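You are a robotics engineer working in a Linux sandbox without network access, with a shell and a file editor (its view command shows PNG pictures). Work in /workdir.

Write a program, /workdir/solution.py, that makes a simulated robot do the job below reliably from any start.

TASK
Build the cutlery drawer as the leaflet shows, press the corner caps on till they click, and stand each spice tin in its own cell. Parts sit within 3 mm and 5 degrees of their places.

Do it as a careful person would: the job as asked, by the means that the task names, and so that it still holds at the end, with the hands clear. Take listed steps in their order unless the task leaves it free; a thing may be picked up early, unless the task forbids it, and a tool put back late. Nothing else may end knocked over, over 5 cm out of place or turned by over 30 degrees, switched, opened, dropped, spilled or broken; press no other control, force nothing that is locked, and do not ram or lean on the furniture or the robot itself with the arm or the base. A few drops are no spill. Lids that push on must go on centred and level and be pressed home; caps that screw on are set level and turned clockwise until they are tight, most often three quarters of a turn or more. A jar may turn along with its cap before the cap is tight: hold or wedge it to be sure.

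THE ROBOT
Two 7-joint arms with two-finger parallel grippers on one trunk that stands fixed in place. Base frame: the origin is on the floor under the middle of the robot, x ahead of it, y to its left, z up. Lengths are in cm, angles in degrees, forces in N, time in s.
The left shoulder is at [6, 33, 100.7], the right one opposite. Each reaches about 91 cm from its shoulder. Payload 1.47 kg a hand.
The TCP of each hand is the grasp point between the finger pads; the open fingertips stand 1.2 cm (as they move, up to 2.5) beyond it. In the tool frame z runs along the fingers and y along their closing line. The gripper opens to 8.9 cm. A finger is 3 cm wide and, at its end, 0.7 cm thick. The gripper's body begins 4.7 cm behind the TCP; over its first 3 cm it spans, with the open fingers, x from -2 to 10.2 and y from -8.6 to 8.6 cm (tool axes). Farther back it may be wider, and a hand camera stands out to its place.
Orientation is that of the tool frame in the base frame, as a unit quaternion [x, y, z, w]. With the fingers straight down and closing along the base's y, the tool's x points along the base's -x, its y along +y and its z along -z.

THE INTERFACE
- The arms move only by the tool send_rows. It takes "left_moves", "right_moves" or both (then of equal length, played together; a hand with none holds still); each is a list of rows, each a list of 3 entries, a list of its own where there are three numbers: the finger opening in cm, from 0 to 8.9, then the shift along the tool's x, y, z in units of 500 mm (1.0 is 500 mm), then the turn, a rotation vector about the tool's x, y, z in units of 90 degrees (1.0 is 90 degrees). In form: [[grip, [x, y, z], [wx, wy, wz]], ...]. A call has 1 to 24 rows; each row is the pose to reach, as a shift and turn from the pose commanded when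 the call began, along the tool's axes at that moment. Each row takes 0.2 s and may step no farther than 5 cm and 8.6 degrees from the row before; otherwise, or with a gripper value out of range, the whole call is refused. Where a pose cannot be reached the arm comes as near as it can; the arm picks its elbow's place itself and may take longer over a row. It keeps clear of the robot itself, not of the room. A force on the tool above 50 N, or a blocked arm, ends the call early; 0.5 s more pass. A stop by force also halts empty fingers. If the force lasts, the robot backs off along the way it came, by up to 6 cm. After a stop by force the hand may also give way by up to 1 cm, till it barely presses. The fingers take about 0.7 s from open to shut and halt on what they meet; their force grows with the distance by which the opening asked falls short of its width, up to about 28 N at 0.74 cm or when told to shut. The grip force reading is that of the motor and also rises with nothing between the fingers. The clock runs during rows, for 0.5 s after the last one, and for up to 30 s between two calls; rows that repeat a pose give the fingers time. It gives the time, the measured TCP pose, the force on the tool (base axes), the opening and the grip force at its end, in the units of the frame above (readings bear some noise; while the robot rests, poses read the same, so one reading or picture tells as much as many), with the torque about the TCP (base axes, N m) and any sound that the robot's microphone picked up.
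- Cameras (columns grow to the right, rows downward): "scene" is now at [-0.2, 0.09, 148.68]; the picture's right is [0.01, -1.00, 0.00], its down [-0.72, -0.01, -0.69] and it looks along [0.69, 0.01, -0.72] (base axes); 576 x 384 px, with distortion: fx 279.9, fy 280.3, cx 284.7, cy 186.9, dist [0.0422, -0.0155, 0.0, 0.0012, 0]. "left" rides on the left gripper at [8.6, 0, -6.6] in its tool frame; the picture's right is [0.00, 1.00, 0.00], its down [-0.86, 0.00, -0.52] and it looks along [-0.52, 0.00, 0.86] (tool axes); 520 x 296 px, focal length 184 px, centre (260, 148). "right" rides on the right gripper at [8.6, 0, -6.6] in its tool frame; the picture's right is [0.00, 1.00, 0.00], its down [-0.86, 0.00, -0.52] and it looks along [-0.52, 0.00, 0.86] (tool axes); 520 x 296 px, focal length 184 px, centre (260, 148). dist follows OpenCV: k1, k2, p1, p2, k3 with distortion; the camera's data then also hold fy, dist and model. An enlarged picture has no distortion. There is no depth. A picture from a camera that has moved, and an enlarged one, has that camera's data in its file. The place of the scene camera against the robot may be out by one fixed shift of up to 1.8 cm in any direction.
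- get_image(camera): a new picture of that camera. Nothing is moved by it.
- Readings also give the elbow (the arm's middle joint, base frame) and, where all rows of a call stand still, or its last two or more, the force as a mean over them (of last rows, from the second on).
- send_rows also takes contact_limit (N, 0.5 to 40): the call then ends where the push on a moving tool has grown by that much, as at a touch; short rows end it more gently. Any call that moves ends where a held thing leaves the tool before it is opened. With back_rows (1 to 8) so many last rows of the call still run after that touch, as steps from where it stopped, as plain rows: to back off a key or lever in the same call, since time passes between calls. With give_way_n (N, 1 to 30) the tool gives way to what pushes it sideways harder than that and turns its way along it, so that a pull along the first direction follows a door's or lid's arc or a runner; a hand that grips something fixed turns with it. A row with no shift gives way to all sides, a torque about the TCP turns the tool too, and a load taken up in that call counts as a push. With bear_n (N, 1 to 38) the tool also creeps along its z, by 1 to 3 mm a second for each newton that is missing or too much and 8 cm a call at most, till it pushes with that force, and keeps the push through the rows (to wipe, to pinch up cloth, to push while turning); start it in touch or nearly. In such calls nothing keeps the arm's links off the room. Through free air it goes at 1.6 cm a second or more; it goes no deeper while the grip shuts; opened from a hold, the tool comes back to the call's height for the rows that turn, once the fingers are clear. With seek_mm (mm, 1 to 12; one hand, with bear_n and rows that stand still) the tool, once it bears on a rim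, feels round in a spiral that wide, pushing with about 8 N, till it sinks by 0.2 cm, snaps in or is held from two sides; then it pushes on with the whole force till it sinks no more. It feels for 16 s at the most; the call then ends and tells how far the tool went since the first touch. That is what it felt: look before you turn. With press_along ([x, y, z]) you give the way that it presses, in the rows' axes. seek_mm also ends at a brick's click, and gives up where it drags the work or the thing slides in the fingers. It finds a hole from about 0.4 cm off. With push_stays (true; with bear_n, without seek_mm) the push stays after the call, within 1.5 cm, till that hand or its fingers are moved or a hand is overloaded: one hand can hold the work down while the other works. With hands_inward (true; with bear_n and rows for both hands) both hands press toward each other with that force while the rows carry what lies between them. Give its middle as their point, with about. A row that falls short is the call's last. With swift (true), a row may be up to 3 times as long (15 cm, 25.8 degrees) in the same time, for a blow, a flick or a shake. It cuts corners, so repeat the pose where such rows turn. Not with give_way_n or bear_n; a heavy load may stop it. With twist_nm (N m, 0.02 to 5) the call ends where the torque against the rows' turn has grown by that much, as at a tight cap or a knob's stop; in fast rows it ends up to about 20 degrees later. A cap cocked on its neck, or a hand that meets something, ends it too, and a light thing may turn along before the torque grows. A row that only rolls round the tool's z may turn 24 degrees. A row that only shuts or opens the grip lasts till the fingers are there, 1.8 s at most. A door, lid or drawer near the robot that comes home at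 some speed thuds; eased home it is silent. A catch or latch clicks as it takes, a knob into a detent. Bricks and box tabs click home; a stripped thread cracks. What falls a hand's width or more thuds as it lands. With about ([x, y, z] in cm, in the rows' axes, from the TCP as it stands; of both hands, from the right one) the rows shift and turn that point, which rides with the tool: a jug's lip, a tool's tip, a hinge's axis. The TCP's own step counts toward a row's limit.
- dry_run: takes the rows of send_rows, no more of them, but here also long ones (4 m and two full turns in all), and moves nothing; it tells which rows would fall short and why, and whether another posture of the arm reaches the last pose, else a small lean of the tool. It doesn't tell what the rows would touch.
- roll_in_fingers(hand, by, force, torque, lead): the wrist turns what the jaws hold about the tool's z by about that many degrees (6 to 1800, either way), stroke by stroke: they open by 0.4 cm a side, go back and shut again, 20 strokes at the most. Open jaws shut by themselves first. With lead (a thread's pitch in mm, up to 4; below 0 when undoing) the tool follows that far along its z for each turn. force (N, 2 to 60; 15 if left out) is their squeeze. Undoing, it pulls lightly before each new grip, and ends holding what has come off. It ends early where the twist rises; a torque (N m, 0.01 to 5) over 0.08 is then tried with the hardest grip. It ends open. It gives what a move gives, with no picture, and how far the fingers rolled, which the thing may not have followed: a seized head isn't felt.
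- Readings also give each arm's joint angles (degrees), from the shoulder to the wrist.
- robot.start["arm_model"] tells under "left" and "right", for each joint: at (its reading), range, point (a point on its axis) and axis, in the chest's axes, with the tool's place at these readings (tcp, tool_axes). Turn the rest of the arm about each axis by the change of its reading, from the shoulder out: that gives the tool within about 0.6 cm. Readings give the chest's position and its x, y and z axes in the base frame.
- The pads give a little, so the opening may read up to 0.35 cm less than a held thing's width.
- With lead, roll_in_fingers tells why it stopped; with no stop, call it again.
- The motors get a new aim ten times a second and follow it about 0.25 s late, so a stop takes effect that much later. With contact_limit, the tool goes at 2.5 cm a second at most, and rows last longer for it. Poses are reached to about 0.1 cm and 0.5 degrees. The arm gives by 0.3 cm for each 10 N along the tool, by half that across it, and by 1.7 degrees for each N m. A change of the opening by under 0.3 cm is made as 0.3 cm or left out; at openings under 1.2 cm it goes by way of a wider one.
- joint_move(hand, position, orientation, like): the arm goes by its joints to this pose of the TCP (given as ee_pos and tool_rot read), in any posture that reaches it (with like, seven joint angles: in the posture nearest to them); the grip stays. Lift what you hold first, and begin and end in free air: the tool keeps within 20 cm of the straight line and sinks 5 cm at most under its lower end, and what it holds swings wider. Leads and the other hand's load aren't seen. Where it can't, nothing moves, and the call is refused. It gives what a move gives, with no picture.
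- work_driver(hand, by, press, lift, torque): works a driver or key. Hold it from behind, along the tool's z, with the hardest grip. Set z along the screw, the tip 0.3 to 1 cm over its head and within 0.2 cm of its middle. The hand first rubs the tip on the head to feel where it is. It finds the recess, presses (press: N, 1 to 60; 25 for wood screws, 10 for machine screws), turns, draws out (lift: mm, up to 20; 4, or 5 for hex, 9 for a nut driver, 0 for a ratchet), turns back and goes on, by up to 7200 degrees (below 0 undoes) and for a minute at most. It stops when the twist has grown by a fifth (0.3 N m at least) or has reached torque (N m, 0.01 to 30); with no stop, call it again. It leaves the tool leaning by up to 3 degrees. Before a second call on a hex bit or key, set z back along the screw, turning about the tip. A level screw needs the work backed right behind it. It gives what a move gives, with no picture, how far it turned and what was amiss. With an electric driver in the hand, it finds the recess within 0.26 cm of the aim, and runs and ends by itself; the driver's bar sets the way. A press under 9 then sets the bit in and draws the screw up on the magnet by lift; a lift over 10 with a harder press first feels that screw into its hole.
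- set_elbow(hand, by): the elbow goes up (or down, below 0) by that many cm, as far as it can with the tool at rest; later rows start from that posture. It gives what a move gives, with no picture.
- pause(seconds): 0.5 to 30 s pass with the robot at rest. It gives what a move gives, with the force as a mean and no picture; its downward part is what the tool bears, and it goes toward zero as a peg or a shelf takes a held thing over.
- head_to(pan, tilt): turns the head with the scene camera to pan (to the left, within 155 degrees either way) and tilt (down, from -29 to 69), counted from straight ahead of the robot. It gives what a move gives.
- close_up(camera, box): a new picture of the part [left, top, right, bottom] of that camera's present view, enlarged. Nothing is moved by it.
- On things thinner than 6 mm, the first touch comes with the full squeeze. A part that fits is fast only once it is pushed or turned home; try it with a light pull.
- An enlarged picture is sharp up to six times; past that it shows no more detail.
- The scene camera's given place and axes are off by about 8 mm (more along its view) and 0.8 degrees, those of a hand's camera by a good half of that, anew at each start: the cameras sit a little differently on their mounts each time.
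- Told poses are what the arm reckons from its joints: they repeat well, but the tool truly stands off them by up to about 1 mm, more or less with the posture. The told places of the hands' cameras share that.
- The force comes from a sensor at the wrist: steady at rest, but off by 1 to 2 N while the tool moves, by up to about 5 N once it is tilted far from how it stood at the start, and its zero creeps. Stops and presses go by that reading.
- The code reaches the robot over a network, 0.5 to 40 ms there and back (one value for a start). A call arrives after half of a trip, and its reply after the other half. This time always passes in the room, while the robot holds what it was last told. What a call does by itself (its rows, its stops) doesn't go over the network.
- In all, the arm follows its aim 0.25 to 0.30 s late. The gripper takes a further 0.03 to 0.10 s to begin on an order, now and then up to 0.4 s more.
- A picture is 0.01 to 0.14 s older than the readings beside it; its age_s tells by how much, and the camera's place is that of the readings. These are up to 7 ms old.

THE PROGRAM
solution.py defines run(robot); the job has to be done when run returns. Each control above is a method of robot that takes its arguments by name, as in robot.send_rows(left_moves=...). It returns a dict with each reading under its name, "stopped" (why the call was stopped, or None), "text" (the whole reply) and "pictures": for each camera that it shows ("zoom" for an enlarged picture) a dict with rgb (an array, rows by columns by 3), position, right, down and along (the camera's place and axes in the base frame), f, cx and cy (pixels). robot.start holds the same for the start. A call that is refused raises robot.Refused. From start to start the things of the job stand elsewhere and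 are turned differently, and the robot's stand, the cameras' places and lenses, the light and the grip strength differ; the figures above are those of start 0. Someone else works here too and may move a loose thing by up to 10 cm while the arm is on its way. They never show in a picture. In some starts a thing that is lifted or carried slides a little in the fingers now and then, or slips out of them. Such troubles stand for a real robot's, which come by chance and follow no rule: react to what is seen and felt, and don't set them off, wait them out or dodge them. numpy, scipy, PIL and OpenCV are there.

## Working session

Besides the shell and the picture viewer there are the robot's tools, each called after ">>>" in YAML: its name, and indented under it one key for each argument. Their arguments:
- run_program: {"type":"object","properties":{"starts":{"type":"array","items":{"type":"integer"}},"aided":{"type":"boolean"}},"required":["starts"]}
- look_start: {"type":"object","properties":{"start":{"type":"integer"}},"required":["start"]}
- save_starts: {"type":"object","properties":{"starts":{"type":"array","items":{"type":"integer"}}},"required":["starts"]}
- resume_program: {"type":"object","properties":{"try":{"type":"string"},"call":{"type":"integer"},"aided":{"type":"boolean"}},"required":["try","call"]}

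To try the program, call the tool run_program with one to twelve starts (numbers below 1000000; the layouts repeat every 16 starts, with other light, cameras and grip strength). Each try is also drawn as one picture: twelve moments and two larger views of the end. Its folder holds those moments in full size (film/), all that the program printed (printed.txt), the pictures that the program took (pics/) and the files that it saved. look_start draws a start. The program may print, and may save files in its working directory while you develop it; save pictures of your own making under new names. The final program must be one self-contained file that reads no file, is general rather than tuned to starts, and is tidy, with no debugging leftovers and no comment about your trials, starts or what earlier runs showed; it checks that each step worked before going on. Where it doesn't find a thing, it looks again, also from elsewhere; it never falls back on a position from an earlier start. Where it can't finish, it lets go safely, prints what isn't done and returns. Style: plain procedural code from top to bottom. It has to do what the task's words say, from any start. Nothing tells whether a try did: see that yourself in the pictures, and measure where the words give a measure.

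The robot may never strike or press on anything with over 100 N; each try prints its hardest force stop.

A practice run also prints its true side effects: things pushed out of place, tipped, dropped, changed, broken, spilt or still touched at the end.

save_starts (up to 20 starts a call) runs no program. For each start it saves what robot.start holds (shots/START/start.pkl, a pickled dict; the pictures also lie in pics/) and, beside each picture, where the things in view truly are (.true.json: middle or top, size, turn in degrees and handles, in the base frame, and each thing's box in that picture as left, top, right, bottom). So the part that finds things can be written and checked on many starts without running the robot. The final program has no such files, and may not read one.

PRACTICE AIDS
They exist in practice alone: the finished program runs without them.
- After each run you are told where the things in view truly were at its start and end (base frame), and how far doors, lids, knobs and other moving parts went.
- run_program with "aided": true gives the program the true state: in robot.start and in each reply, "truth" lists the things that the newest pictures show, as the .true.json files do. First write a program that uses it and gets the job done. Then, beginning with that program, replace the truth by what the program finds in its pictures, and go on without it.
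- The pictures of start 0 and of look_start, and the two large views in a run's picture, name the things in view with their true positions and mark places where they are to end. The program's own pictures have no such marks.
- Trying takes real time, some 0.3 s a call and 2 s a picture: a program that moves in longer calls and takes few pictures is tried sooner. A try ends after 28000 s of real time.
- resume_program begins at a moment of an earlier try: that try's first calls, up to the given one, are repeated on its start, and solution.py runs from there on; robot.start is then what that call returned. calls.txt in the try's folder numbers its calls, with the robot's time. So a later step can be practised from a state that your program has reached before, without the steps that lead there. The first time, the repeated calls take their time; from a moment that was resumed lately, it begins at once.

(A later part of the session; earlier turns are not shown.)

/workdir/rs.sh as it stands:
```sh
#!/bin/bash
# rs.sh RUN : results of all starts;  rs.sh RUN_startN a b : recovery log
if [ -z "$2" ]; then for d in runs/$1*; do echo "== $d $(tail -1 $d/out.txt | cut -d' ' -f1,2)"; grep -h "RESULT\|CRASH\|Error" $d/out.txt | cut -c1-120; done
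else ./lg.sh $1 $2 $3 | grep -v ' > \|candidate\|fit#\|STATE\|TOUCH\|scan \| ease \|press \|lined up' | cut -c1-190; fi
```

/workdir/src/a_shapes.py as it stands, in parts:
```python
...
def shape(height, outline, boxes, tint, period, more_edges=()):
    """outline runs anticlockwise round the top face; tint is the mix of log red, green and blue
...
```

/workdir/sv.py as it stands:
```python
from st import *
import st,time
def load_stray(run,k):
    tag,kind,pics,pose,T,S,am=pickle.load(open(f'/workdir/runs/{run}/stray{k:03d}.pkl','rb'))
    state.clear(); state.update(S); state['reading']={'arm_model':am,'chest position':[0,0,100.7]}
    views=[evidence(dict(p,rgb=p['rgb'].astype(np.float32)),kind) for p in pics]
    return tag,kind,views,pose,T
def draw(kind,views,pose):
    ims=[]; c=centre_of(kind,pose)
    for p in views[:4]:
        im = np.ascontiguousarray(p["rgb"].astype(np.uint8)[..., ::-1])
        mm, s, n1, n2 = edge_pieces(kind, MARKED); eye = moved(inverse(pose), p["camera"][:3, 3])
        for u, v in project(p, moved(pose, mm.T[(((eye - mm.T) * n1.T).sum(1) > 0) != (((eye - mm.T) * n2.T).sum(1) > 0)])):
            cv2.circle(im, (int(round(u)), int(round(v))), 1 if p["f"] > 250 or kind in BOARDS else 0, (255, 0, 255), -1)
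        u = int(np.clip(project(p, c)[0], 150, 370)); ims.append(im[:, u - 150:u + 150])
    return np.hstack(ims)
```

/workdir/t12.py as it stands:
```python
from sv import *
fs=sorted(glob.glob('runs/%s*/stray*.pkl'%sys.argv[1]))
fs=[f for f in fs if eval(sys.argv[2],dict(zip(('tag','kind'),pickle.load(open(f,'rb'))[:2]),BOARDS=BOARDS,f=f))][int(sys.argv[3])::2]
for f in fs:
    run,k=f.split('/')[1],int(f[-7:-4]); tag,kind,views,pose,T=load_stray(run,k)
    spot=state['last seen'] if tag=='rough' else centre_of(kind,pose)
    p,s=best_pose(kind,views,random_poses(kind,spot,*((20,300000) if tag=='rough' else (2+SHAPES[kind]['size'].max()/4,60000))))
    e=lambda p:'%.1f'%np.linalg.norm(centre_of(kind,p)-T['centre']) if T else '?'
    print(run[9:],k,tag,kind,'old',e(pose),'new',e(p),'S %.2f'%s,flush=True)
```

View /workdir/runs/029_start17/film.png

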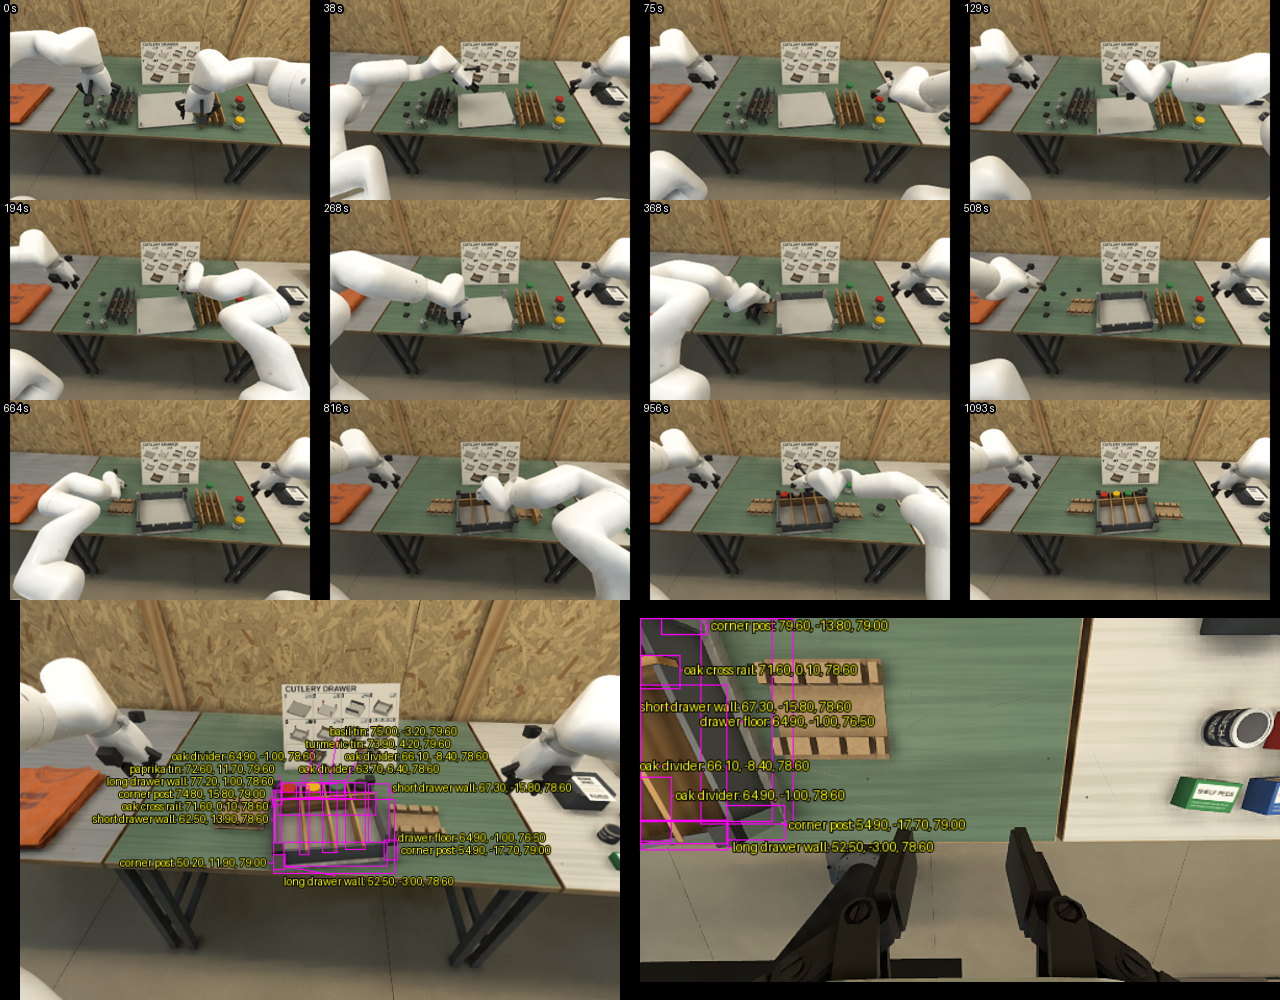

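```bash
cd /workdir; (OMP_NUM_THREADS=1 nohup python3 t12.py 027 "kind not in BOARDS and tag=='close'" 0 > t12a.txt 2>&1 &) ; echo started
```

```text
started
```

>>> run_program:
  starts: [20,21,22,23,24,25,26,27,28,29,30,31]

```text
start 20: the program ran to its end; ended at 1108 s after 866 calls; force stops 0; side effects: none; picture: runs/030_start20/film.png
truly, at the start (base frame, cm): drawer floor middle [66.4, -0.8, 76.5], turned -84.0 degrees; corner post middle [53.7, 30.9, 77.4], turned -54.0 degrees; corner post middle [54.0, 36.7, 77.4], turned -86.0 degrees; corner post middle [72.3, 37.5, 77.4], turned -93.0 degrees; corner post middle [92.4, 29.8, 77.4], turned -123.0 degrees; long drawer wall middle [69.5, 20.2, 77.4], turned 0.0 degrees; short drawer wall middle [69.5, 28.2, 77.4], turned 0.0 degrees; long drawer wall middle [69.5, 24.2, 77.4], turned 0.0 degrees; short drawer wall middle [69.5, 32.2, 77.4], turned 0.0 degrees; oak cross rail middle [69.5, -22.2, 77.4], turned 0.0 degrees; oak divider middle [69.5, -26.2, 77.4], turned 0.0 degrees; oak divider middle [69.5, -30.2, 77.4], turned 0.0 degrees; oak divider middle [69.5, -34.2, 77.4], turned 0.0 degrees; paprika tin middle [74.3, -41.2, 78.0], turned -88.0 degrees; turmeric tin middle [58.4, -41.7, 78.0], turned -107.0 degrees; basil tin middle [90.7, -39.8, 78.0], turned -99.0 degrees
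truly, at the end (base frame, cm): drawer floor middle [64.8, -1.1, 76.5], turned -81.0 degrees; corner post middle [54.6, -17.8, 79.0], turned 9.0 degrees; corner post middle [50.1, 11.9, 79.0], turned -81.0 degrees; corner post middle [79.4, -14.0, 79.0], turned 100.0 degrees; corner post middle [74.8, 15.7, 79.0], turned -171.0 degrees; long drawer wall middle [77.1, 0.9, 78.6], turned -81.0 degrees; short drawer wall middle [67.0, -15.9, 78.6], turned 9.0 degrees; long drawer wall middle [52.3, -2.9, 78.6], turned -81.0 degrees; short drawer wall middle [62.4, 13.8, 78.6], turned 9.0 degrees; oak cross rail middle [71.4, 0.0, 78.6], turned 99.0 degrees; oak divider middle [63.6, 6.4, 78.6], turned 9.0 degrees; oak divider middle [64.7, -1.0, 78.6], turned 8.0 degrees; oak divider middle [65.9, -8.4, 78.6], turned 9.0 degrees; paprika tin middle [72.6, 11.5, 79.6], turned -86.0 degrees; turmeric tin middle [73.7, 4.1, 79.6], turned -128.0 degrees; basil tin middle [74.9, -3.2, 79.6], turned -122.0 degrees
The drawer is built and filled.

start 21: the program ran to its end; ended at 1204 s after 909 calls; force stops 0; side effects: none; picture: runs/030_start21/film.png
truly, at the start (base frame, cm): drawer floor middle [69.4, -0.5, 76.5], turned -87.0 degrees; corner post middle [53.5, 35.6, 77.4], turned -76.0 degrees; corner post middle [60.5, 37.8, 77.4], turned -97.0 degrees; corner post middle [65.7, 37.6, 77.4], turned -115.0 degrees; corner post middle [87.9, 35.9, 77.4], turned -78.0 degrees; long drawer wall middle [69.5, 20.2, 77.4], turned 0.0 degrees; short drawer wall middle [69.5, 28.2, 77.4], turned 0.0 degrees; long drawer wall middle [69.5, 24.2, 77.4], turned 0.0 degrees; short drawer wall middle [69.5, 32.2, 77.4], turned 0.0 degrees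; oak cross rail middle [69.5, -22.2, 77.4], turned 0.0 degrees; oak divider middle [69.5, -26.2, 77.4], turned 0.0 degrees; oak divider middle [69.5, -30.2, 77.4], turned 0.0 degrees; oak divider middle [69.5, -34.2, 77.4], turned 0.0 degrees; paprika tin middle [74.5, -44.6, 78.0], turned -88.0 degrees; turmeric tin middle [53.7, -43.5, 78.0], turned -87.0 degrees; basil tin middle [89.8, -33.6, 78.0], turned -102.0 degrees
truly, at the end (base frame, cm): drawer floor middle [64.8, -2.7, 76.5], turned -81.0 degrees; corner post middle [50.2, 10.1, 79.0], turned -81.0 degrees; corner post middle [54.8, -19.5, 79.0], turned 9.0 degrees; corner post middle [79.5, -15.7, 79.0], turned 99.0 degrees; corner post middle [74.9, 14.0, 79.0], turned -171.0 degrees; long drawer wall middle [52.5, -4.7, 78.6], turned -81.0 degrees; short drawer wall middle [62.6, 12.1, 78.6], turned 9.0 degrees; long drawer wall middle [77.2, -0.8, 78.6], turned -81.0 degrees; short drawer wall middle [67.2, -17.6, 78.6], turned 9.0 degrees; oak cross rail middle [71.6, -1.7, 78.6], turned 99.0 degrees; oak divider middle [63.7, 4.6, 78.6], turned 9.0 degrees; oak divider middle [64.9, -2.8, 78.6], turned 9.0 degrees; oak divider middle [66.1, -10.2, 78.6], turned 9.0 degrees; paprika tin middle [72.7, 9.9, 79.6], turned -91.0 degrees; turmeric tin middle [73.8, 2.4, 79.6], turned -99.0 degrees; basil tin middle [75.1, -5.0, 79.6], turned -70.0 degrees
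right wall: the short wall is not where it was
The drawer is built and filled.

start 22: the program ran to its end; ended at 1095 s after 851 calls; force stops 0; side effects: none; picture: runs/030_start22/film.png
truly, at the start (base frame, cm): drawer floor middle [68.2, -1.2, 76.5], turned -89.0 degrees; corner post middle [52.9, 34.0, 77.4], turned -109.0 degrees; corner post middle [58.5, 36.5, 77.4], turned -62.0 degrees; corner post middle [75.4, 37.5, 77.4], turned -93.0 degrees; corner post middle [87.3, 35.1, 77.4], turned -65.0 degrees; long drawer wall middle [69.5, 20.2, 77.4], turned 0.0 degrees; short drawer wall middle [69.5, 28.2, 77.4], turned 0.0 degrees; long drawer wall middle [69.5, 24.2, 77.4], turned 0.0 degrees; short drawer wall middle [69.5, 32.2, 77.4], turned 0.0 degrees; oak cross rail middle [69.5, -22.2, 77.4], turned 0.0 degrees; oak divider middle [69.5, -26.2, 77.4], turned 0.0 degrees; oak divider middle [69.5, -30.2, 77.4], turned 0.0 degrees; oak divider middle [69.5, -34.2, 77.4], turned 0.0 degrees; paprika tin middle [72.2, -43.9, 78.0], turned -83.0 degrees; turmeric tin middle [55.5, -43.4, 78.0], turned -125.0 degrees; basil tin middle [88.0, -31.3, 78.0], turned -91.0 degrees
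truly, at the end (base frame, cm): drawer floor middle [65.0, -1.0, 76.5], turned -81.0 degrees; corner post middle [50.3, 11.8, 79.0], turned -81.0 degrees; corner post middle [55.0, -17.8, 79.0], turned 9.0 degrees; corner post middle [79.7, -13.8, 79.0], turned 99.0 degrees; corner post middle [74.9, 15.8, 79.0], turned -171.0 degrees; long drawer wall middle [52.6, -2.9, 78.6], turned -81.0 degrees; short drawer wall middle [67.3, -15.8, 78.6], turned 9.0 degrees; long drawer wall middle [77.3, 1.0, 78.6], turned -81.0 degrees; short drawer wall middle [62.6, 13.8, 78.6], turned 9.0 degrees; oak cross rail middle [71.7, 0.1, 78.6], turned 99.0 degrees; oak divider middle [63.8, 6.4, 78.6], turned 9.0 degrees; oak divider middle [66.2, -8.4, 78.6], turned 9.0 degrees; oak divider middle [65.0, -1.0, 78.6], turned 9.0 degrees; paprika tin middle [72.8, 11.6, 79.6], turned -86.0 degrees; turmeric tin middle [73.9, 4.2, 79.6], turned -143.0 degrees; basil tin middle [75.1, -3.2, 79.6], turned -112.0 degrees
The drawer is built and filled.

start 23: the program ran to its end; ended at 1101 s after 857 calls; force stops 0; side effects: none; picture: runs/030_start23/film.png
truly, at the start (base frame, cm): drawer floor middle [68.3, -2.4, 76.5], turned -88.0 degrees; corner post middle [52.6, 34.6, 77.4], turned -75.0 degrees; corner post middle [65.6, 38.8, 77.4], turned -116.0 degrees; corner post middle [75.6, 37.6, 77.4], turned -80.0 degrees; corner post middle [84.8, 37.4, 77.4], turned -74.0 degrees; long drawer wall middle [69.5, 20.2, 77.4], turned 0.0 degrees; short drawer wall middle [69.5, 28.2, 77.4], turned 0.0 degrees; long drawer wall middle [69.5, 24.2, 77.4], turned 0.0 degrees; short drawer wall middle [69.5, 32.2, 77.4], turned 0.0 degrees;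 oak cross rail middle [69.5, -22.2, 77.4], turned 0.0 degrees; oak divider middle [69.5, -26.2, 77.4], turned 0.0 degrees; oak divider middle [69.5, -30.2, 77.4], turned 0.0 degrees; oak divider middle [69.5, -34.2, 77.4], turned 0.0 degrees; paprika tin middle [73.9, -41.8, 78.0], turned -87.0 degrees; turmeric tin middle [58.4, -42.6, 78.0], turned -114.0 degrees; basil tin middle [91.5, -34.9, 78.0], turned -112.0 degrees
truly, at the end (base frame, cm): drawer floor middle [64.8, -1.1, 76.5], turned -81.0 degrees; corner post middle [54.8, -17.9, 79.0], turned 9.0 degrees; corner post middle [79.5, -14.0, 79.0], turned 100.0 degrees; corner post middle [50.1, 11.8, 79.0], turned -82.0 degrees; corner post middle [74.8, 15.7, 79.0], turned -171.0 degrees; long drawer wall middle [77.2, 0.8, 78.6], turned -81.0 degrees; short drawer wall middle [67.1, -16.0, 78.6], turned 9.0 degrees; long drawer wall middle [52.4, -3.1, 78.6], turned -81.0 degrees; short drawer wall middle [62.4, 13.7, 78.6], turned 9.0 degrees; oak cross rail middle [71.5, -0.1, 78.6], turned 99.0 degrees; oak divider middle [63.6, 6.3, 78.6], turned 9.0 degrees; oak divider middle [64.8, -1.1, 78.6], turned 9.0 degrees; oak divider middle [66.0, -8.5, 78.6], turned 9.0 degrees; paprika tin middle [72.6, 11.6, 79.6], turned -76.0 degrees; turmeric tin middle [73.8, 4.0, 79.6], turned -120.0 degrees; basil tin middle [75.0, -3.4, 79.6], turned -70.0 degrees
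The drawer is built and filled.

start 24: the program ran to its end; ended at 1169 s after 899 calls; force stops 0; side effects: none; picture: runs/030_start24/film.png
truly, at the start (base frame, cm): drawer floor middle [68.0, -1.0, 76.5], turned -93.0 degrees; corner post middle [54.1, 35.1, 77.4], turned -118.0 degrees; corner post middle [65.7, 38.7, 77.4], turned -95.0 degrees; corner post middle [70.8, 38.4, 77.4], turned -76.0 degrees; corner post middle [86.1, 35.2, 77.4], turned -116.0 degrees; long drawer wall middle [69.5, 20.2, 77.4], turned 0.0 degrees; short drawer wall middle [69.5, 28.2, 77.4], turned 0.0 degrees; long drawer wall middle [69.5, 24.2, 77.4], turned 0.0 degrees; short drawer wall middle [69.5, 32.2, 77.4], turned 0.0 degrees; oak cross rail middle [69.5, -22.2, 77.4], turned 0.0 degrees; oak divider middle [69.5, -26.2, 77.4], turned 0.0 degrees; oak divider middle [69.5, -30.2, 77.4], turned 0.0 degrees; oak divider middle [70.1, -34.2, 77.4], turned 1.0 degrees; paprika tin middle [73.3, -40.1, 78.0], turned -94.0 degrees; turmeric tin middle [56.7, -46.1, 78.0], turned -111.0 degrees; basil tin middle [85.7, -44.9, 78.0], turned -74.0 degrees
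truly, at the end (base frame, cm): drawer floor middle [64.8, -1.0, 76.5], turned -81.0 degrees; corner post middle [50.1, 11.8, 79.0], turned -81.0 degrees; corner post middle [79.5, -13.9, 79.0], turned 100.0 degrees; corner post middle [54.8, -17.8, 79.0], turned 9.0 degrees; corner post middle [74.8, 15.8, 79.0], turned -171.0 degrees; long drawer wall middle [77.2, 0.9, 78.6], turned -81.0 degrees; short drawer wall middle [67.2, -15.9, 78.6], turned 9.0 degrees; long drawer wall middle [52.5, -3.0, 78.6], turned -81.0 degrees; short drawer wall middle [62.4, 13.8, 78.6], turned 9.0 degrees; oak cross rail middle [71.5, 0.0, 78.6], turned 99.0 degrees; oak divider middle [63.6, 6.4, 78.6], turned 9.0 degrees; oak divider middle [64.9, -1.1, 78.6], turned 9.0 degrees; oak divider middle [65.9, -8.5, 78.6], turned 9.0 degrees; paprika tin middle [72.6, 11.6, 79.6], turned -100.0 degrees; turmeric tin middle [73.8, 4.3, 79.6], turned -133.0 degrees; basil tin middle [75.0, -3.3, 79.6], turned -73.0 degrees
back right cap: it slipped out of the fingers
squaring the back left corner: joint_move was refused: it found no way there; nothing move
The drawer is built and filled.

start 25: the program ran to its end; ended at 1146 s after 884 calls; force stops 0; side effects: none; picture: runs/030_start25/film.png
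truly, at the start (base frame, cm): drawer floor middle [68.4, -1.4, 76.5], turned -89.0 degrees; corner post middle [54.2, 38.0, 77.4], turned -71.0 degrees; corner post middle [65.7, 37.6, 77.4], turned -104.0 degrees; corner post middle [71.6, 37.8, 77.4], turned -73.0 degrees; corner post middle [91.8, 24.8, 77.4], turned -58.0 degrees; long drawer wall middle [69.5, 20.2, 77.4], turned 0.0 degrees; short drawer wall middle [69.5, 28.2, 77.4], turned 0.0 degrees; long drawer wall middle [69.5, 24.2, 77.4], turned 0.0 degrees; short drawer wall middle [69.5, 32.2, 77.4], turned 0.0 degrees; oak cross rail middle [69.5, -22.2, 77.4], turned 0.0 degrees; oak divider middle [69.5, -26.2, 77.4], turned 0.0 degrees; oak divider middle [69.5, -30.2, 77.4], turned 0.0 degrees; oak divider middle [69.5, -34.2, 77.4], turned 0.0 degrees; paprika tin middle [74.6, -41.8, 78.0], turned -111.0 degrees; turmeric tin middle [58.7, -41.6, 78.0], turned -83.0 degrees; basil tin middle [85.5, -41.9, 78.0], turned -123.0 degrees
truly, at the end (base frame, cm): drawer floor middle [64.8, -1.1, 76.5], turned -81.0 degrees; corner post middle [50.2, 11.9, 79.0], turned -81.0 degrees; corner post middle [79.4, -14.0, 79.0], turned 99.0 degrees; corner post middle [54.7, -17.8, 79.0], turned 9.0 degrees; corner post middle [74.9, 15.6, 79.0], turned -171.0 degrees; long drawer wall middle [77.2, 0.8, 78.6], turned -81.0 degrees; short drawer wall middle [62.5, 13.7, 78.6], turned 9.0 degrees; long drawer wall middle [52.5, -3.0, 78.6], turned -81.0 degrees; short drawer wall middle [67.1, -15.9, 78.6], turned 9.0 degrees; oak cross rail middle [71.6, -0.1, 78.6], turned 99.0 degrees; oak divider middle [63.7, 6.3, 78.6], turned 9.0 degrees; oak divider middle [66.0, -8.6, 78.6], turned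 9.0 degrees; oak divider middle [64.9, -1.1, 78.6], turned 9.0 degrees; paprika tin middle [72.7, 11.4, 79.6], turned -103.0 degrees; turmeric tin middle [73.7, 4.1, 79.6], turned -91.0 degrees; basil tin middle [74.9, -3.4, 79.6], turned -96.0 degrees
The drawer is built and filled.

start 26: the program ran to its end; ended at 1388 s after 1060 calls; force stops 0; side effects: none; picture: runs/030_start26/film.png
truly, at the start (base frame, cm): drawer floor middle [65.0, 0.1, 76.5], turned -91.0 degrees; corner post middle [56.5, 37.8, 77.4], turned -108.0 degrees; corner post middle [65.2, 37.0, 77.4], turned -96.0 degrees; corner post middle [75.8, 38.1, 77.4], turned -76.0 degrees; corner post middle [87.5, 38.7, 77.4], turned -60.0 degrees; long drawer wall middle [69.5, 20.2, 77.4], turned 0.0 degrees; short drawer wall middle [69.5, 28.2, 77.4], turned 0.0 degrees; long drawer wall middle [69.5, 24.2, 77.4], turned 0.0 degrees; short drawer wall middle [69.5, 32.2, 77.4], turned 0.0 degrees; oak cross rail middle [69.5, -22.2, 77.4], turned 0.0 degrees; oak divider middle [69.5, -26.2, 77.4], turned 0.0 degrees; oak divider middle [68.7, -30.2, 77.4], turned -1.0 degrees; oak divider middle [69.5, -34.2, 77.4], turned 0.0 degrees; paprika tin middle [74.5, -44.0, 78.0], turned -78.0 degrees; turmeric tin middle [56.2, -46.6, 78.0], turned -73.0 degrees; pepper tin middle [54.7, -39.5, 78.0], turned -105.0 degrees
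truly, at the end (base frame, cm): drawer floor middle [64.7, -1.1, 76.5], turned -81.0 degrees; corner post middle [50.0, 11.8, 79.0], turned -81.0 degrees; corner post middle [79.3, -14.0, 79.0], turned 98.0 degrees; corner post middle [54.6, -17.9, 79.0], turned 8.0 degrees; corner post middle [74.7, 15.6, 79.0], turned -171.0 degrees; long drawer wall middle [77.0, 0.9, 78.6], turned -81.0 degrees; short drawer wall middle [62.4, 13.7, 78.6], turned 9.0 degrees; long drawer wall middle [52.3, -3.0, 78.6], turned -81.0 degrees; short drawer wall middle [67.0, -15.9, 78.6], turned 9.0 degrees; oak cross rail middle [71.4, 0.0, 78.6], turned 99.0 degrees; oak divider middle [64.7, -1.0, 78.6], turned 9.0 degrees; oak divider middle [65.9, -8.4, 78.6], turned 9.0 degrees; oak divider middle [63.5, 6.4, 78.6], turned 9.0 degrees; paprika tin middle [72.6, 11.4, 79.6], turned -73.0 degrees; turmeric tin middle [73.6, 4.1, 79.6], turned -80.0 degrees; basil tin middle [74.9, -3.2, 79.6], turned -65.0 degrees
back right cap: it slipped out of the fingers
back right cap: it slipped out of the fingers
front left cap: it slipped out of the fingers
front left cap: it slipped out of the fingers
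front left cap: it slipped out of the fingers
The drawer is built and filled.

start 27: the program ran to its end; ended at 1122 s after 868 calls; force stops 0; side effects: none; picture: runs/030_start27/film.png
truly, at the start (base frame, cm): drawer floor middle [66.6, 0.4, 76.5], turned -96.0 degrees; corner post middle [55.3, 36.1, 77.4], turned -56.0 degrees; corner post middle [64.0, 37.9, 77.4], turned -117.0 degrees; corner post middle [76.6, 38.4, 77.4], turned -82.0 degrees; corner post middle [85.5, 38.7, 77.4], turned -65.0 degrees; long drawer wall middle [69.5, 20.2, 77.4], turned 0.0 degrees; short drawer wall middle [69.5, 28.2, 77.4], turned 0.0 degrees; long drawer wall middle [69.5, 24.2, 77.4], turned 0.0 degrees; short drawer wall middle [69.5, 32.2, 77.4], turned 0.0 degrees; oak cross rail middle [69.5, -22.2, 77.4], turned 0.0 degrees; oak divider middle [69.5, -26.2, 77.4], turned 0.0 degrees; oak divider middle [69.5, -30.2, 77.4], turned 0.0 degrees; oak divider middle [69.5, -34.2, 77.4], turned 0.0 degrees; paprika tin middle [73.5, -46.1, 78.0], turned -83.0 degrees; turmeric tin middle [56.2, -40.7, 78.0], turned -108.0 degrees; basil tin middle [89.6, -41.4, 78.0], turned -91.0 degrees
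truly, at the end (base frame, cm): drawer floor middle [64.8, -1.1, 76.5], turned -81.0 degrees; corner post middle [54.7, -17.9, 79.0], turned 9.0 degrees; corner post middle [79.4, -14.1, 79.0], turned 99.0 degrees; corner post middle [50.1, 11.8, 79.0], turned -82.0 degrees; corner post middle [74.8, 15.6, 79.0], turned -171.0 degrees; long drawer wall middle [77.2, 0.7, 78.6], turned -81.0 degrees; short drawer wall middle [62.4, 13.7, 78.6], turned 9.0 degrees; long drawer wall middle [52.3, -3.1, 78.6], turned -81.0 degrees; short drawer wall middle [67.0, -16.0, 78.6], turned 9.0 degrees; oak cross rail middle [71.5, -0.2, 78.6], turned 99.0 degrees; oak divider middle [65.9, -8.6, 78.6], turned 9.0 degrees; oak divider middle [64.7, -1.2, 78.6], turned 9.0 degrees; oak divider middle [63.6, 6.2, 78.6], turned 9.0 degrees; paprika tin middle [72.6, 11.5, 79.6], turned -79.0 degrees; turmeric tin middle [73.8, 4.0, 79.6], turned -117.0 degrees; basil tin middle [74.9, -3.5, 79.6], turned -52.0 degrees
The drawer is built and filled.

start 28: the program ran to its end; ended at 1087 s after 844 calls; force stops 0; side effects: none; picture: runs/030_start28/film.png
truly, at the start (base frame, cm): drawer floor middle [66.2, -2.0, 76.5], turned -86.0 degrees; corner post middle [60.4, 38.4, 77.4], turned -58.0 degrees; corner post middle [65.9, 37.3, 77.4], turned -81.0 degrees; corner post middle [86.2, 28.8, 77.4], turned -74.0 degrees; corner post middle [88.5, 39.4, 77.4], turned -107.0 degrees; long drawer wall middle [69.5, 20.2, 77.4], turned 0.0 degrees; short drawer wall middle [69.5, 28.2, 77.4], turned 0.0 degrees; long drawer wall middle [69.5, 24.2, 77.4], turned 0.0 degrees; short drawer wall middle [69.5, 32.2, 77.4], turned 0.0 degrees;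 oak cross rail middle [69.5, -22.2, 77.4], turned 0.0 degrees; oak divider middle [69.5, -26.2, 77.4], turned 0.0 degrees; oak divider middle [69.5, -30.2, 77.4], turned 0.0 degrees; oak divider middle [69.5, -34.2, 77.4], turned 0.0 degrees; paprika tin middle [73.4, -43.7, 78.0], turned -90.0 degrees; turmeric tin middle [57.3, -44.1, 78.0], turned -121.0 degrees; basil tin middle [85.0, -40.7, 78.0], turned -57.0 degrees
truly, at the end (base frame, cm): drawer floor middle [64.9, -1.1, 76.5], turned -81.0 degrees; corner post middle [79.6, -14.0, 79.0], turned 99.0 degrees; corner post middle [54.8, -17.8, 79.0], turned 9.0 degrees; corner post middle [50.2, 11.9, 79.0], turned -81.0 degrees; corner post middle [75.0, 15.7, 79.0], turned -171.0 degrees; long drawer wall middle [77.2, 0.9, 78.6], turned -81.0 degrees; short drawer wall middle [62.5, 13.8, 78.6], turned 9.0 degrees; long drawer wall middle [52.5, -3.0, 78.6], turned -81.0 degrees; short drawer wall middle [67.2, -16.0, 78.6], turned 9.0 degrees; oak cross rail middle [71.5, 0.0, 78.6], turned 99.0 degrees; oak divider middle [63.7, 6.3, 78.6], turned 9.0 degrees; oak divider middle [66.0, -8.4, 78.6], turned 9.0 degrees; oak divider middle [64.9, -1.0, 78.6], turned 9.0 degrees; paprika tin middle [72.8, 11.6, 79.6], turned -82.0 degrees; turmeric tin middle [73.9, 4.2, 79.6], turned -136.0 degrees; basil tin middle [75.0, -3.2, 79.6], turned -53.0 degrees
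The drawer is built and filled.

start 29: the program ran to its end; ended at 1224 s after 948 calls; force stops 0; side effects: none; picture: runs/030_start29/film.png
truly, at the start (base frame, cm): drawer floor middle [67.0, -1.7, 76.5], turned -92.0 degrees; corner post middle [53.4, 30.0, 77.4], turned -79.0 degrees; corner post middle [69.0, 39.0, 77.4], turned -77.0 degrees; corner post middle [62.2, 37.5, 77.4], turned -75.0 degrees; corner post middle [75.7, 38.0, 77.4], turned -102.0 degrees; long drawer wall middle [69.5, 20.2, 77.4], turned 0.0 degrees; short drawer wall middle [69.5, 28.2, 77.4], turned 0.0 degrees; long drawer wall middle [69.5, 24.2, 77.4], turned 0.0 degrees; short drawer wall middle [69.5, 32.2, 77.4], turned 0.0 degrees; oak cross rail middle [69.5, -22.2, 77.4], turned 0.0 degrees; oak divider middle [69.5, -26.2, 77.4], turned 0.0 degrees; oak divider middle [69.5, -30.2, 77.4], turned 0.0 degrees; oak divider middle [69.5, -34.2, 77.4], turned 0.0 degrees; paprika tin middle [73.0, -46.5, 78.0], turned -98.0 degrees; turmeric tin middle [54.5, -40.8, 78.0], turned -89.0 degrees; basil tin middle [86.0, -45.6, 78.0], turned -82.0 degrees
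truly, at the end (base frame, cm): drawer floor middle [64.8, -1.1, 76.5], turned -81.0 degrees; corner post middle [74.9, 15.6, 79.0], turned -172.0 degrees; corner post middle [50.2, 11.8, 79.0], turned -82.0 degrees; corner post middle [54.7, -17.8, 79.0], turned 9.0 degrees; corner post middle [79.5, -14.1, 79.0], turned 99.0 degrees; long drawer wall middle [52.4, -3.1, 78.6], turned -81.0 degrees; short drawer wall middle [62.5, 13.7, 78.6], turned 9.0 degrees; long drawer wall middle [77.2, 0.7, 78.6], turned -81.0 degrees; short drawer wall middle [67.1, -16.0, 78.6], turned 9.0 degrees; oak cross rail middle [71.6, -0.1, 78.6], turned 99.0 degrees; oak divider middle [63.7, 6.3, 78.6], turned 9.0 degrees; oak divider middle [64.9, -1.2, 78.6], turned 9.0 degrees; oak divider middle [66.1, -8.5, 78.6], turned 9.0 degrees; paprika tin middle [72.7, 11.4, 79.6], turned -92.0 degrees; turmeric tin middle [73.8, 3.8, 79.6], turned -111.0 degrees; basil tin middle [75.1, -3.4, 79.6], turned -85.0 degrees
squaring the back left corner: it does not stay square
squaring the back left corner: it does not stay square
The drawer is built and filled.

start 30: the program ran to its end; ended at 1222 s after 924 calls; force stops 0; side effects: none; picture: runs/030_start30/film.png
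truly, at the start (base frame, cm): drawer floor middle [67.0, -0.8, 76.5], turned -96.0 degrees; corner post middle [56.9, 38.2, 77.4], turned -126.0 degrees; corner post middle [66.1, 39.2, 77.4], turned -91.0 degrees; corner post middle [71.2, 38.7, 77.4], turned -95.0 degrees; corner post middle [85.1, 34.4, 77.4], turned -95.0 degrees; long drawer wall middle [69.5, 20.2, 77.4], turned 0.0 degrees; short drawer wall middle [69.5, 28.2, 77.4], turned 0.0 degrees; long drawer wall middle [69.5, 24.2, 77.4], turned 0.0 degrees; short drawer wall middle [69.5, 32.2, 77.4], turned 0.0 degrees; oak cross rail middle [69.5, -22.2, 77.4], turned 0.0 degrees; oak divider middle [69.5, -26.2, 77.4], turned 0.0 degrees; oak divider middle [69.5, -30.2, 77.4], turned 0.0 degrees; oak divider middle [69.5, -34.2, 77.4], turned 0.0 degrees; paprika tin middle [75.2, -43.2, 78.0], turned -81.0 degrees; turmeric tin middle [59.0, -46.0, 78.0], turned -88.0 degrees; basil tin middle [87.8, -41.0, 78.0], turned -85.0 degrees
truly, at the end (base frame, cm): drawer floor middle [64.9, -1.1, 76.5], turned -81.0 degrees; corner post middle [50.2, 11.9, 79.0], turned -81.0 degrees; corner post middle [54.7, -17.7, 79.0], turned 9.0 degrees; corner post middle [79.5, -14.0, 79.0], turned 99.0 degrees; corner post middle [75.0, 15.6, 79.0], turned -171.0 degrees; long drawer wall middle [77.3, 0.8, 78.6], turned -81.0 degrees; short drawer wall middle [67.1, -15.9, 78.6], turned 9.0 degrees; long drawer wall middle [52.5, -2.8, 78.6], turned -81.0 degrees; short drawer wall middle [62.7, 13.8, 78.6], turned 9.0 degrees; oak cross rail middle [71.6, 0.0, 78.6], turned 99.0 degrees; oak divider middle [63.8, 6.4, 78.6], turned 8.0 degrees; oak divider middle [66.0, -8.4, 78.6], turned 8.0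 degrees; oak divider middle [64.9, -1.0, 78.6], turned 8.0 degrees; paprika tin middle [72.9, 11.4, 79.6], turned -85.0 degrees; turmeric tin middle [73.9, 4.0, 79.6], turned -90.0 degrees; basil tin middle [75.0, -3.3, 79.6], turned -44.0 degrees
front right cap: the left arm was stopped: out of reach
front left cap: the cap is not where it was
The drawer is built and filled.

start 31: the program ran to its end; ended at 1571 s after 1138 calls; force stops 0; side effects: none; picture: runs/030_start31/film.png
truly, at the start (base frame, cm): drawer floor middle [68.5, -0.7, 76.5], turned -82.0 degrees; corner post middle [56.1, 38.8, 77.4], turned -77.0 degrees; corner post middle [68.6, 38.0, 77.4], turned -103.0 degrees; corner post middle [77.2, 37.3, 77.4], turned -96.0 degrees; corner post middle [84.7, 30.9, 77.4], turned -105.0 degrees; long drawer wall middle [69.5, 20.2, 77.4], turned 0.0 degrees; short drawer wall middle [69.5, 28.2, 77.4], turned 0.0 degrees; long drawer wall middle [69.5, 24.2, 77.4], turned 0.0 degrees; short drawer wall middle [69.5, 32.2, 77.4], turned 0.0 degrees; oak cross rail middle [69.5, -22.2, 77.4], turned 0.0 degrees; oak divider middle [69.5, -26.2, 77.4], turned 0.0 degrees; oak divider middle [69.5, -30.2, 77.4], turned 0.0 degrees; oak divider middle [69.5, -34.2, 77.4], turned 0.0 degrees; paprika tin middle [72.4, -43.4, 78.0], turned -107.0 degrees; turmeric tin middle [57.6, -43.7, 78.0], turned -77.0 degrees; basil tin middle [84.8, -44.2, 78.0], turned -111.0 degrees
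truly, at the end (base frame, cm): drawer floor middle [65.0, -1.0, 76.5], turned -81.0 degrees; corner post middle [55.0, -17.8, 79.0], turned 9.0 degrees; corner post middle [79.7, -13.9, 79.0], turned 99.0 degrees; corner post middle [50.3, 11.8, 79.0], turned -82.0 degrees; corner post middle [75.0, 15.8, 79.0], turned -171.0 degrees; long drawer wall middle [77.4, 0.9, 78.6], turned -81.0 degrees; short drawer wall middle [62.6, 13.8, 78.6], turned 9.0 degrees; long drawer wall middle [52.6, -3.0, 78.6], turned -81.0 degrees; short drawer wall middle [67.4, -15.8, 78.6], turned 9.0 degrees; oak cross rail middle [71.8, 0.0, 78.6], turned 99.0 degrees; oak divider middle [63.8, 6.4, 78.6], turned 9.0 degrees; oak divider middle [65.1, -1.1, 78.6], turned 9.0 degrees; oak divider middle [66.3, -8.4, 78.6], turned 9.0 degrees; paprika tin middle [72.9, 11.6, 79.6], turned 54.0 degrees; turmeric tin middle [74.1, 4.2, 79.6], turned -92.0 degrees; basil tin middle [75.2, -3.2, 79.6], turned -120.0 degrees
back right post: it slipped out of the fingers
front right post: it slipped out of the fingers
left wall: it does not go in
back left cap: it slipped out of the fingers
paprika tin: it slipped out of the fingers
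paprika tin: it slipped out of the fingers
The drawer is built and filled.
```

```bash
cd /workdir; cp -r src src_good030; for r in $(seq 20 31); do echo -n "$r snaps $(grep -c 'heard: .*snap' runs/030_start$r/out.txt) other: "; grep -o "heard[^']*" runs/030_start$r/out.txt | grep -v snap | sort | uniq -c | tr '\n' ';'; echo; done; ls runs/030_start20 | grep -v -E "^(fit|state)"; ls runs/030_start20/film; cat t12a.txt
```

```text
20 snaps 4 other: 
21 snaps 4 other: 
22 snaps 4 other: 
23 snaps 4 other: 
24 snaps 4 other: 
25 snaps 4 other: 
26 snaps 4 other: 
27 snaps 4 other: 
28 snaps 4 other: 
29 snaps 4 other: 
30 snaps 4 other: 
31 snaps 4 other: 
aims.txt
calls.txt
film
film.png
out.txt
pics
printed.txt
solution.py
00_0s.png
01_40s.png
02_90s.png
03_129s.png
04_180s.png
05_254s.png
06_391s.png
07_539s.png
08_668s.png
09_782s.png
10_964s.png
11_1108s.png
10 41 close post old 0.4 new 0.4 S 0.89
10 61 close post old 0.3 new 0.3 S 0.89
10 120 close turmeric old 79.5 new 89.7 S 0.06
10 124 close turmeric old 76.4 new 76.5 S 0.44
10 128 close turmeric old 83.7 new 94.1 S 0.00
10 132 close turmeric old 85.6 new 87.3 S 0.04
10 137 close turmeric old 76.4 new 76.4 S -0.16
10 141 close turmeric old 82.8 new 82.7 S 0.53
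10 145 close turmeric old 88.9 new 89.0 S 0.43
10 149 close turmeric old 88.9 new 88.9 S 0.37
10 154 close turmeric old 86.2 new 88.9 S 0.38
10 162 close basil old 0.2 new 0.2 S 0.63
10 172 close pepper old ? new ? S 0.48
12 121 close turmeric old 0.1 new 0.1 S 1.39
12 131 close basil old 0.1 new 0.1 S 0.96
12 141 close pepper old 0.1 new 0.1 S 1.40
2 90 close cap old ? new ? S 2.09
2 92 close cap old ? new ? S 1.28
2 97 close cap old ? new ? S 2.28
2 108 close cap old ? new ? S 1.36
2 119 close cap old ? new ? S 2.18
5 61 close post old 0.4 new 0.4 S 1.10
6 93 close cap old ? new ? S 2.55
6 105 close cap old ? new ? S 1.04
6 115 close cap old ? new ? S 1.92
6 121 close cap old ? new ? S 1.96
6 131 close cap old ? new ? S 2.02
```

```bash
cd /workdir && cat > ends.py <<'E'
import sys,glob,cv2,numpy as np
ims=[]
for d in sorted(glob.glob('runs/%s_start*'%sys.argv[1])):
    im=cv2.imread(sorted(glob.glob(d+'/film/*'))[-1]); h,w=im.shape[:2]
    c=im[int(.40*h):int(.72*h),int(.37*w):int(.66*w)]; c=cv2.resize(c,(400,294),interpolation=cv2.INTER_CUBIC)
    cv2.putText(c,d.split('start')[1],(4,16),0,.6,(0,0,255),2); ims.append(c)
while len(ims)%4: ims.append(ims[0]*0)
cv2.imwrite('ends%s.png'%sys.argv[1],np.vstack([np.hstack(ims[i:i+4]) for i in range(0,len(ims),4)]))
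E
python3 ends.py 030
```

```text
(no output)
```

View /workdir/ends030.png

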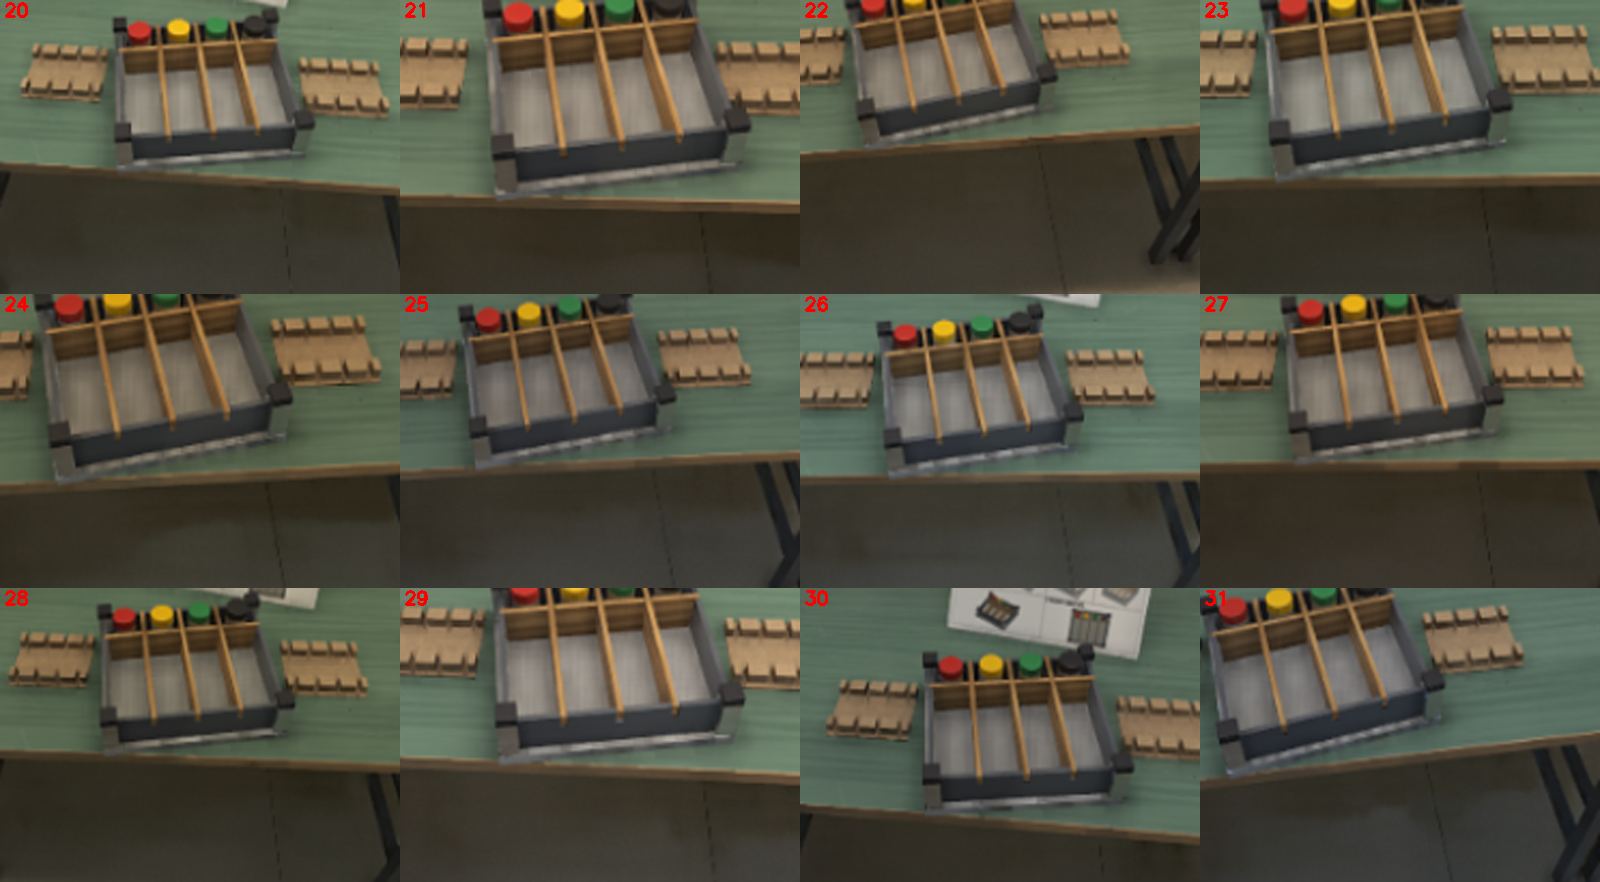

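```bash
cd /workdir && sed -i 's/int(.40\*h):int(.72\*h),int(.37\*w):int(.66\*w)/int(.31*h):int(.67*h),int(.345*w):int(.67*w)/' ends.py && python3 ends.py 030; cat lg.sh rs2.sh; grep SETBACK runs/030*/out.txt | cut -c10-150; grep -E "locate back left cap|square back left" runs/030_start29/out.txt | cut -c1-120
```

```text
#!/bin/bash
# lg.sh RUN [from to] : short log, or full log between call numbers
f=runs/$1/out.txt
if [ -z "$2" ]; then grep -v ' > \|colour\|candidate\|fit#\|STATE\|changed by as much\|scan \| ease \|joint_move' $f | cut -c1-200
else awk -v a=$2 -v b=$3 '{n=substr($1,2)+0; if(n>=a&&n<=b)print}' $f | grep -v colour | sed 's/the force on the tool changed by as much as was asked; the commanded pose now lies on the row.s line, as far along as the tool got/TOUCH/; s/  */ /g' | cut -c1-220; fi
#!/bin/bash
./rs.sh $1 $2 $3 | grep -v "picked\|set_down\| hold \|locate\|left the tool\|DROPPED\|joint_move\|heard\|stops so far" | sed "s/(array(//; s/hand out of reach, approached as far as the arm can/OOR/; s/-0\. /0 /g; s/ 0\. / 0 /g" | cut -c1-175
start21/out.txt:[339 436s] SETBACK right wall the short wall is not where it was
start24/out.txt:[430 557s] SETBACK back right cap it slipped out of the fingers
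start24/out.txt:[888 1152s] SETBACK squaring the back left corner joint_move was refused: it found no way there; nothing moved
start26/out.txt:[441 568s] SETBACK back right cap it slipped out of the fingers
start26/out.txt:[472 605s] SETBACK back right cap it slipped out of the fingers
start26/out.txt:[573 728s] SETBACK front left cap it slipped out of the fingers
start26/out.txt:[633 826s] SETBACK front left cap it slipped out of the fingers
start26/out.txt:[671 882s] SETBACK front left cap it slipped out of the fingers
start29/out.txt:[893 1152s] SETBACK squaring the back left corner it does not stay square
start29/out.txt:[931 1199s] SETBACK squaring the back left corner it does not stay square
start30/out.txt:[473 622s] SETBACK front right cap the left arm was stopped: out of reach
start30/out.txt:[541 722s] SETBACK front left cap the cap is not where it was
start31/out.txt:[143 171s] SETBACK back right post it slipped out of the fingers
start31/out.txt:[222 290s] SETBACK front right post it slipped out of the fingers
start31/out.txt:[481 636s] SETBACK left wall it does not go in
start31/out.txt:[672 901s] SETBACK back left cap it slipped out of the fingers
start31/out.txt:[898 1178s] SETBACK paprika tin it slipped out of the fingers
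start31/out.txt:[953 1282s] SETBACK paprika tin it slipped out of the fingers
[556 706s] locate back left cap [0.12 0.09 0.08 0.   0.   0.78] 1.00 None
[859 1108s] square back left 11.34 left [-81.49  55.     0.  ]
[863 1116s] locate back left cap [ 0.04  0.06  0.   -0.    0.    2.71] 0.99 None
[871 1125s] locate back left cap [ 0.07  0.08  0.   -0.    0.    2.52] 1.00 None
[879 1134s] locate back left cap [ 0.06  0.05  0.   -0.    0.    2.12] 1.00 None
[887 1143s] locate back left cap [ 0.06  0.03 -0.   -0.   -0.    2.12] 1.00 None
[897 1158s] square back left 11.13 left [-81.3  55.   -0. ]
[900 1162s] locate back left cap [ 0.04  0.04 -0.01 -0.   -0.    2.29] 1.00 None
[908 1171s] locate back left cap [ 0.05  0.04 -0.   -0.   -0.    1.99] 1.00 None
[916 1180s] locate back left cap [ 0.06  0.06  0.01 -0.    0.    2.36] 1.00 None
[925 1190s] locate back left cap [ 0.07  0.06 -0.01 -0.    0.    2.27] 1.00 None
[935 1205s] square back left 11.12 left [-81.26  55.    -0.  ]
[938 1210s] locate back left cap [ 0.06  0.05  0.05 -0.    0.    1.55] 1.00 None
[946 1219s] locate back left cap [ 0.03  0.05 -0.   -0.    0.    0.34] 1.00 None
```

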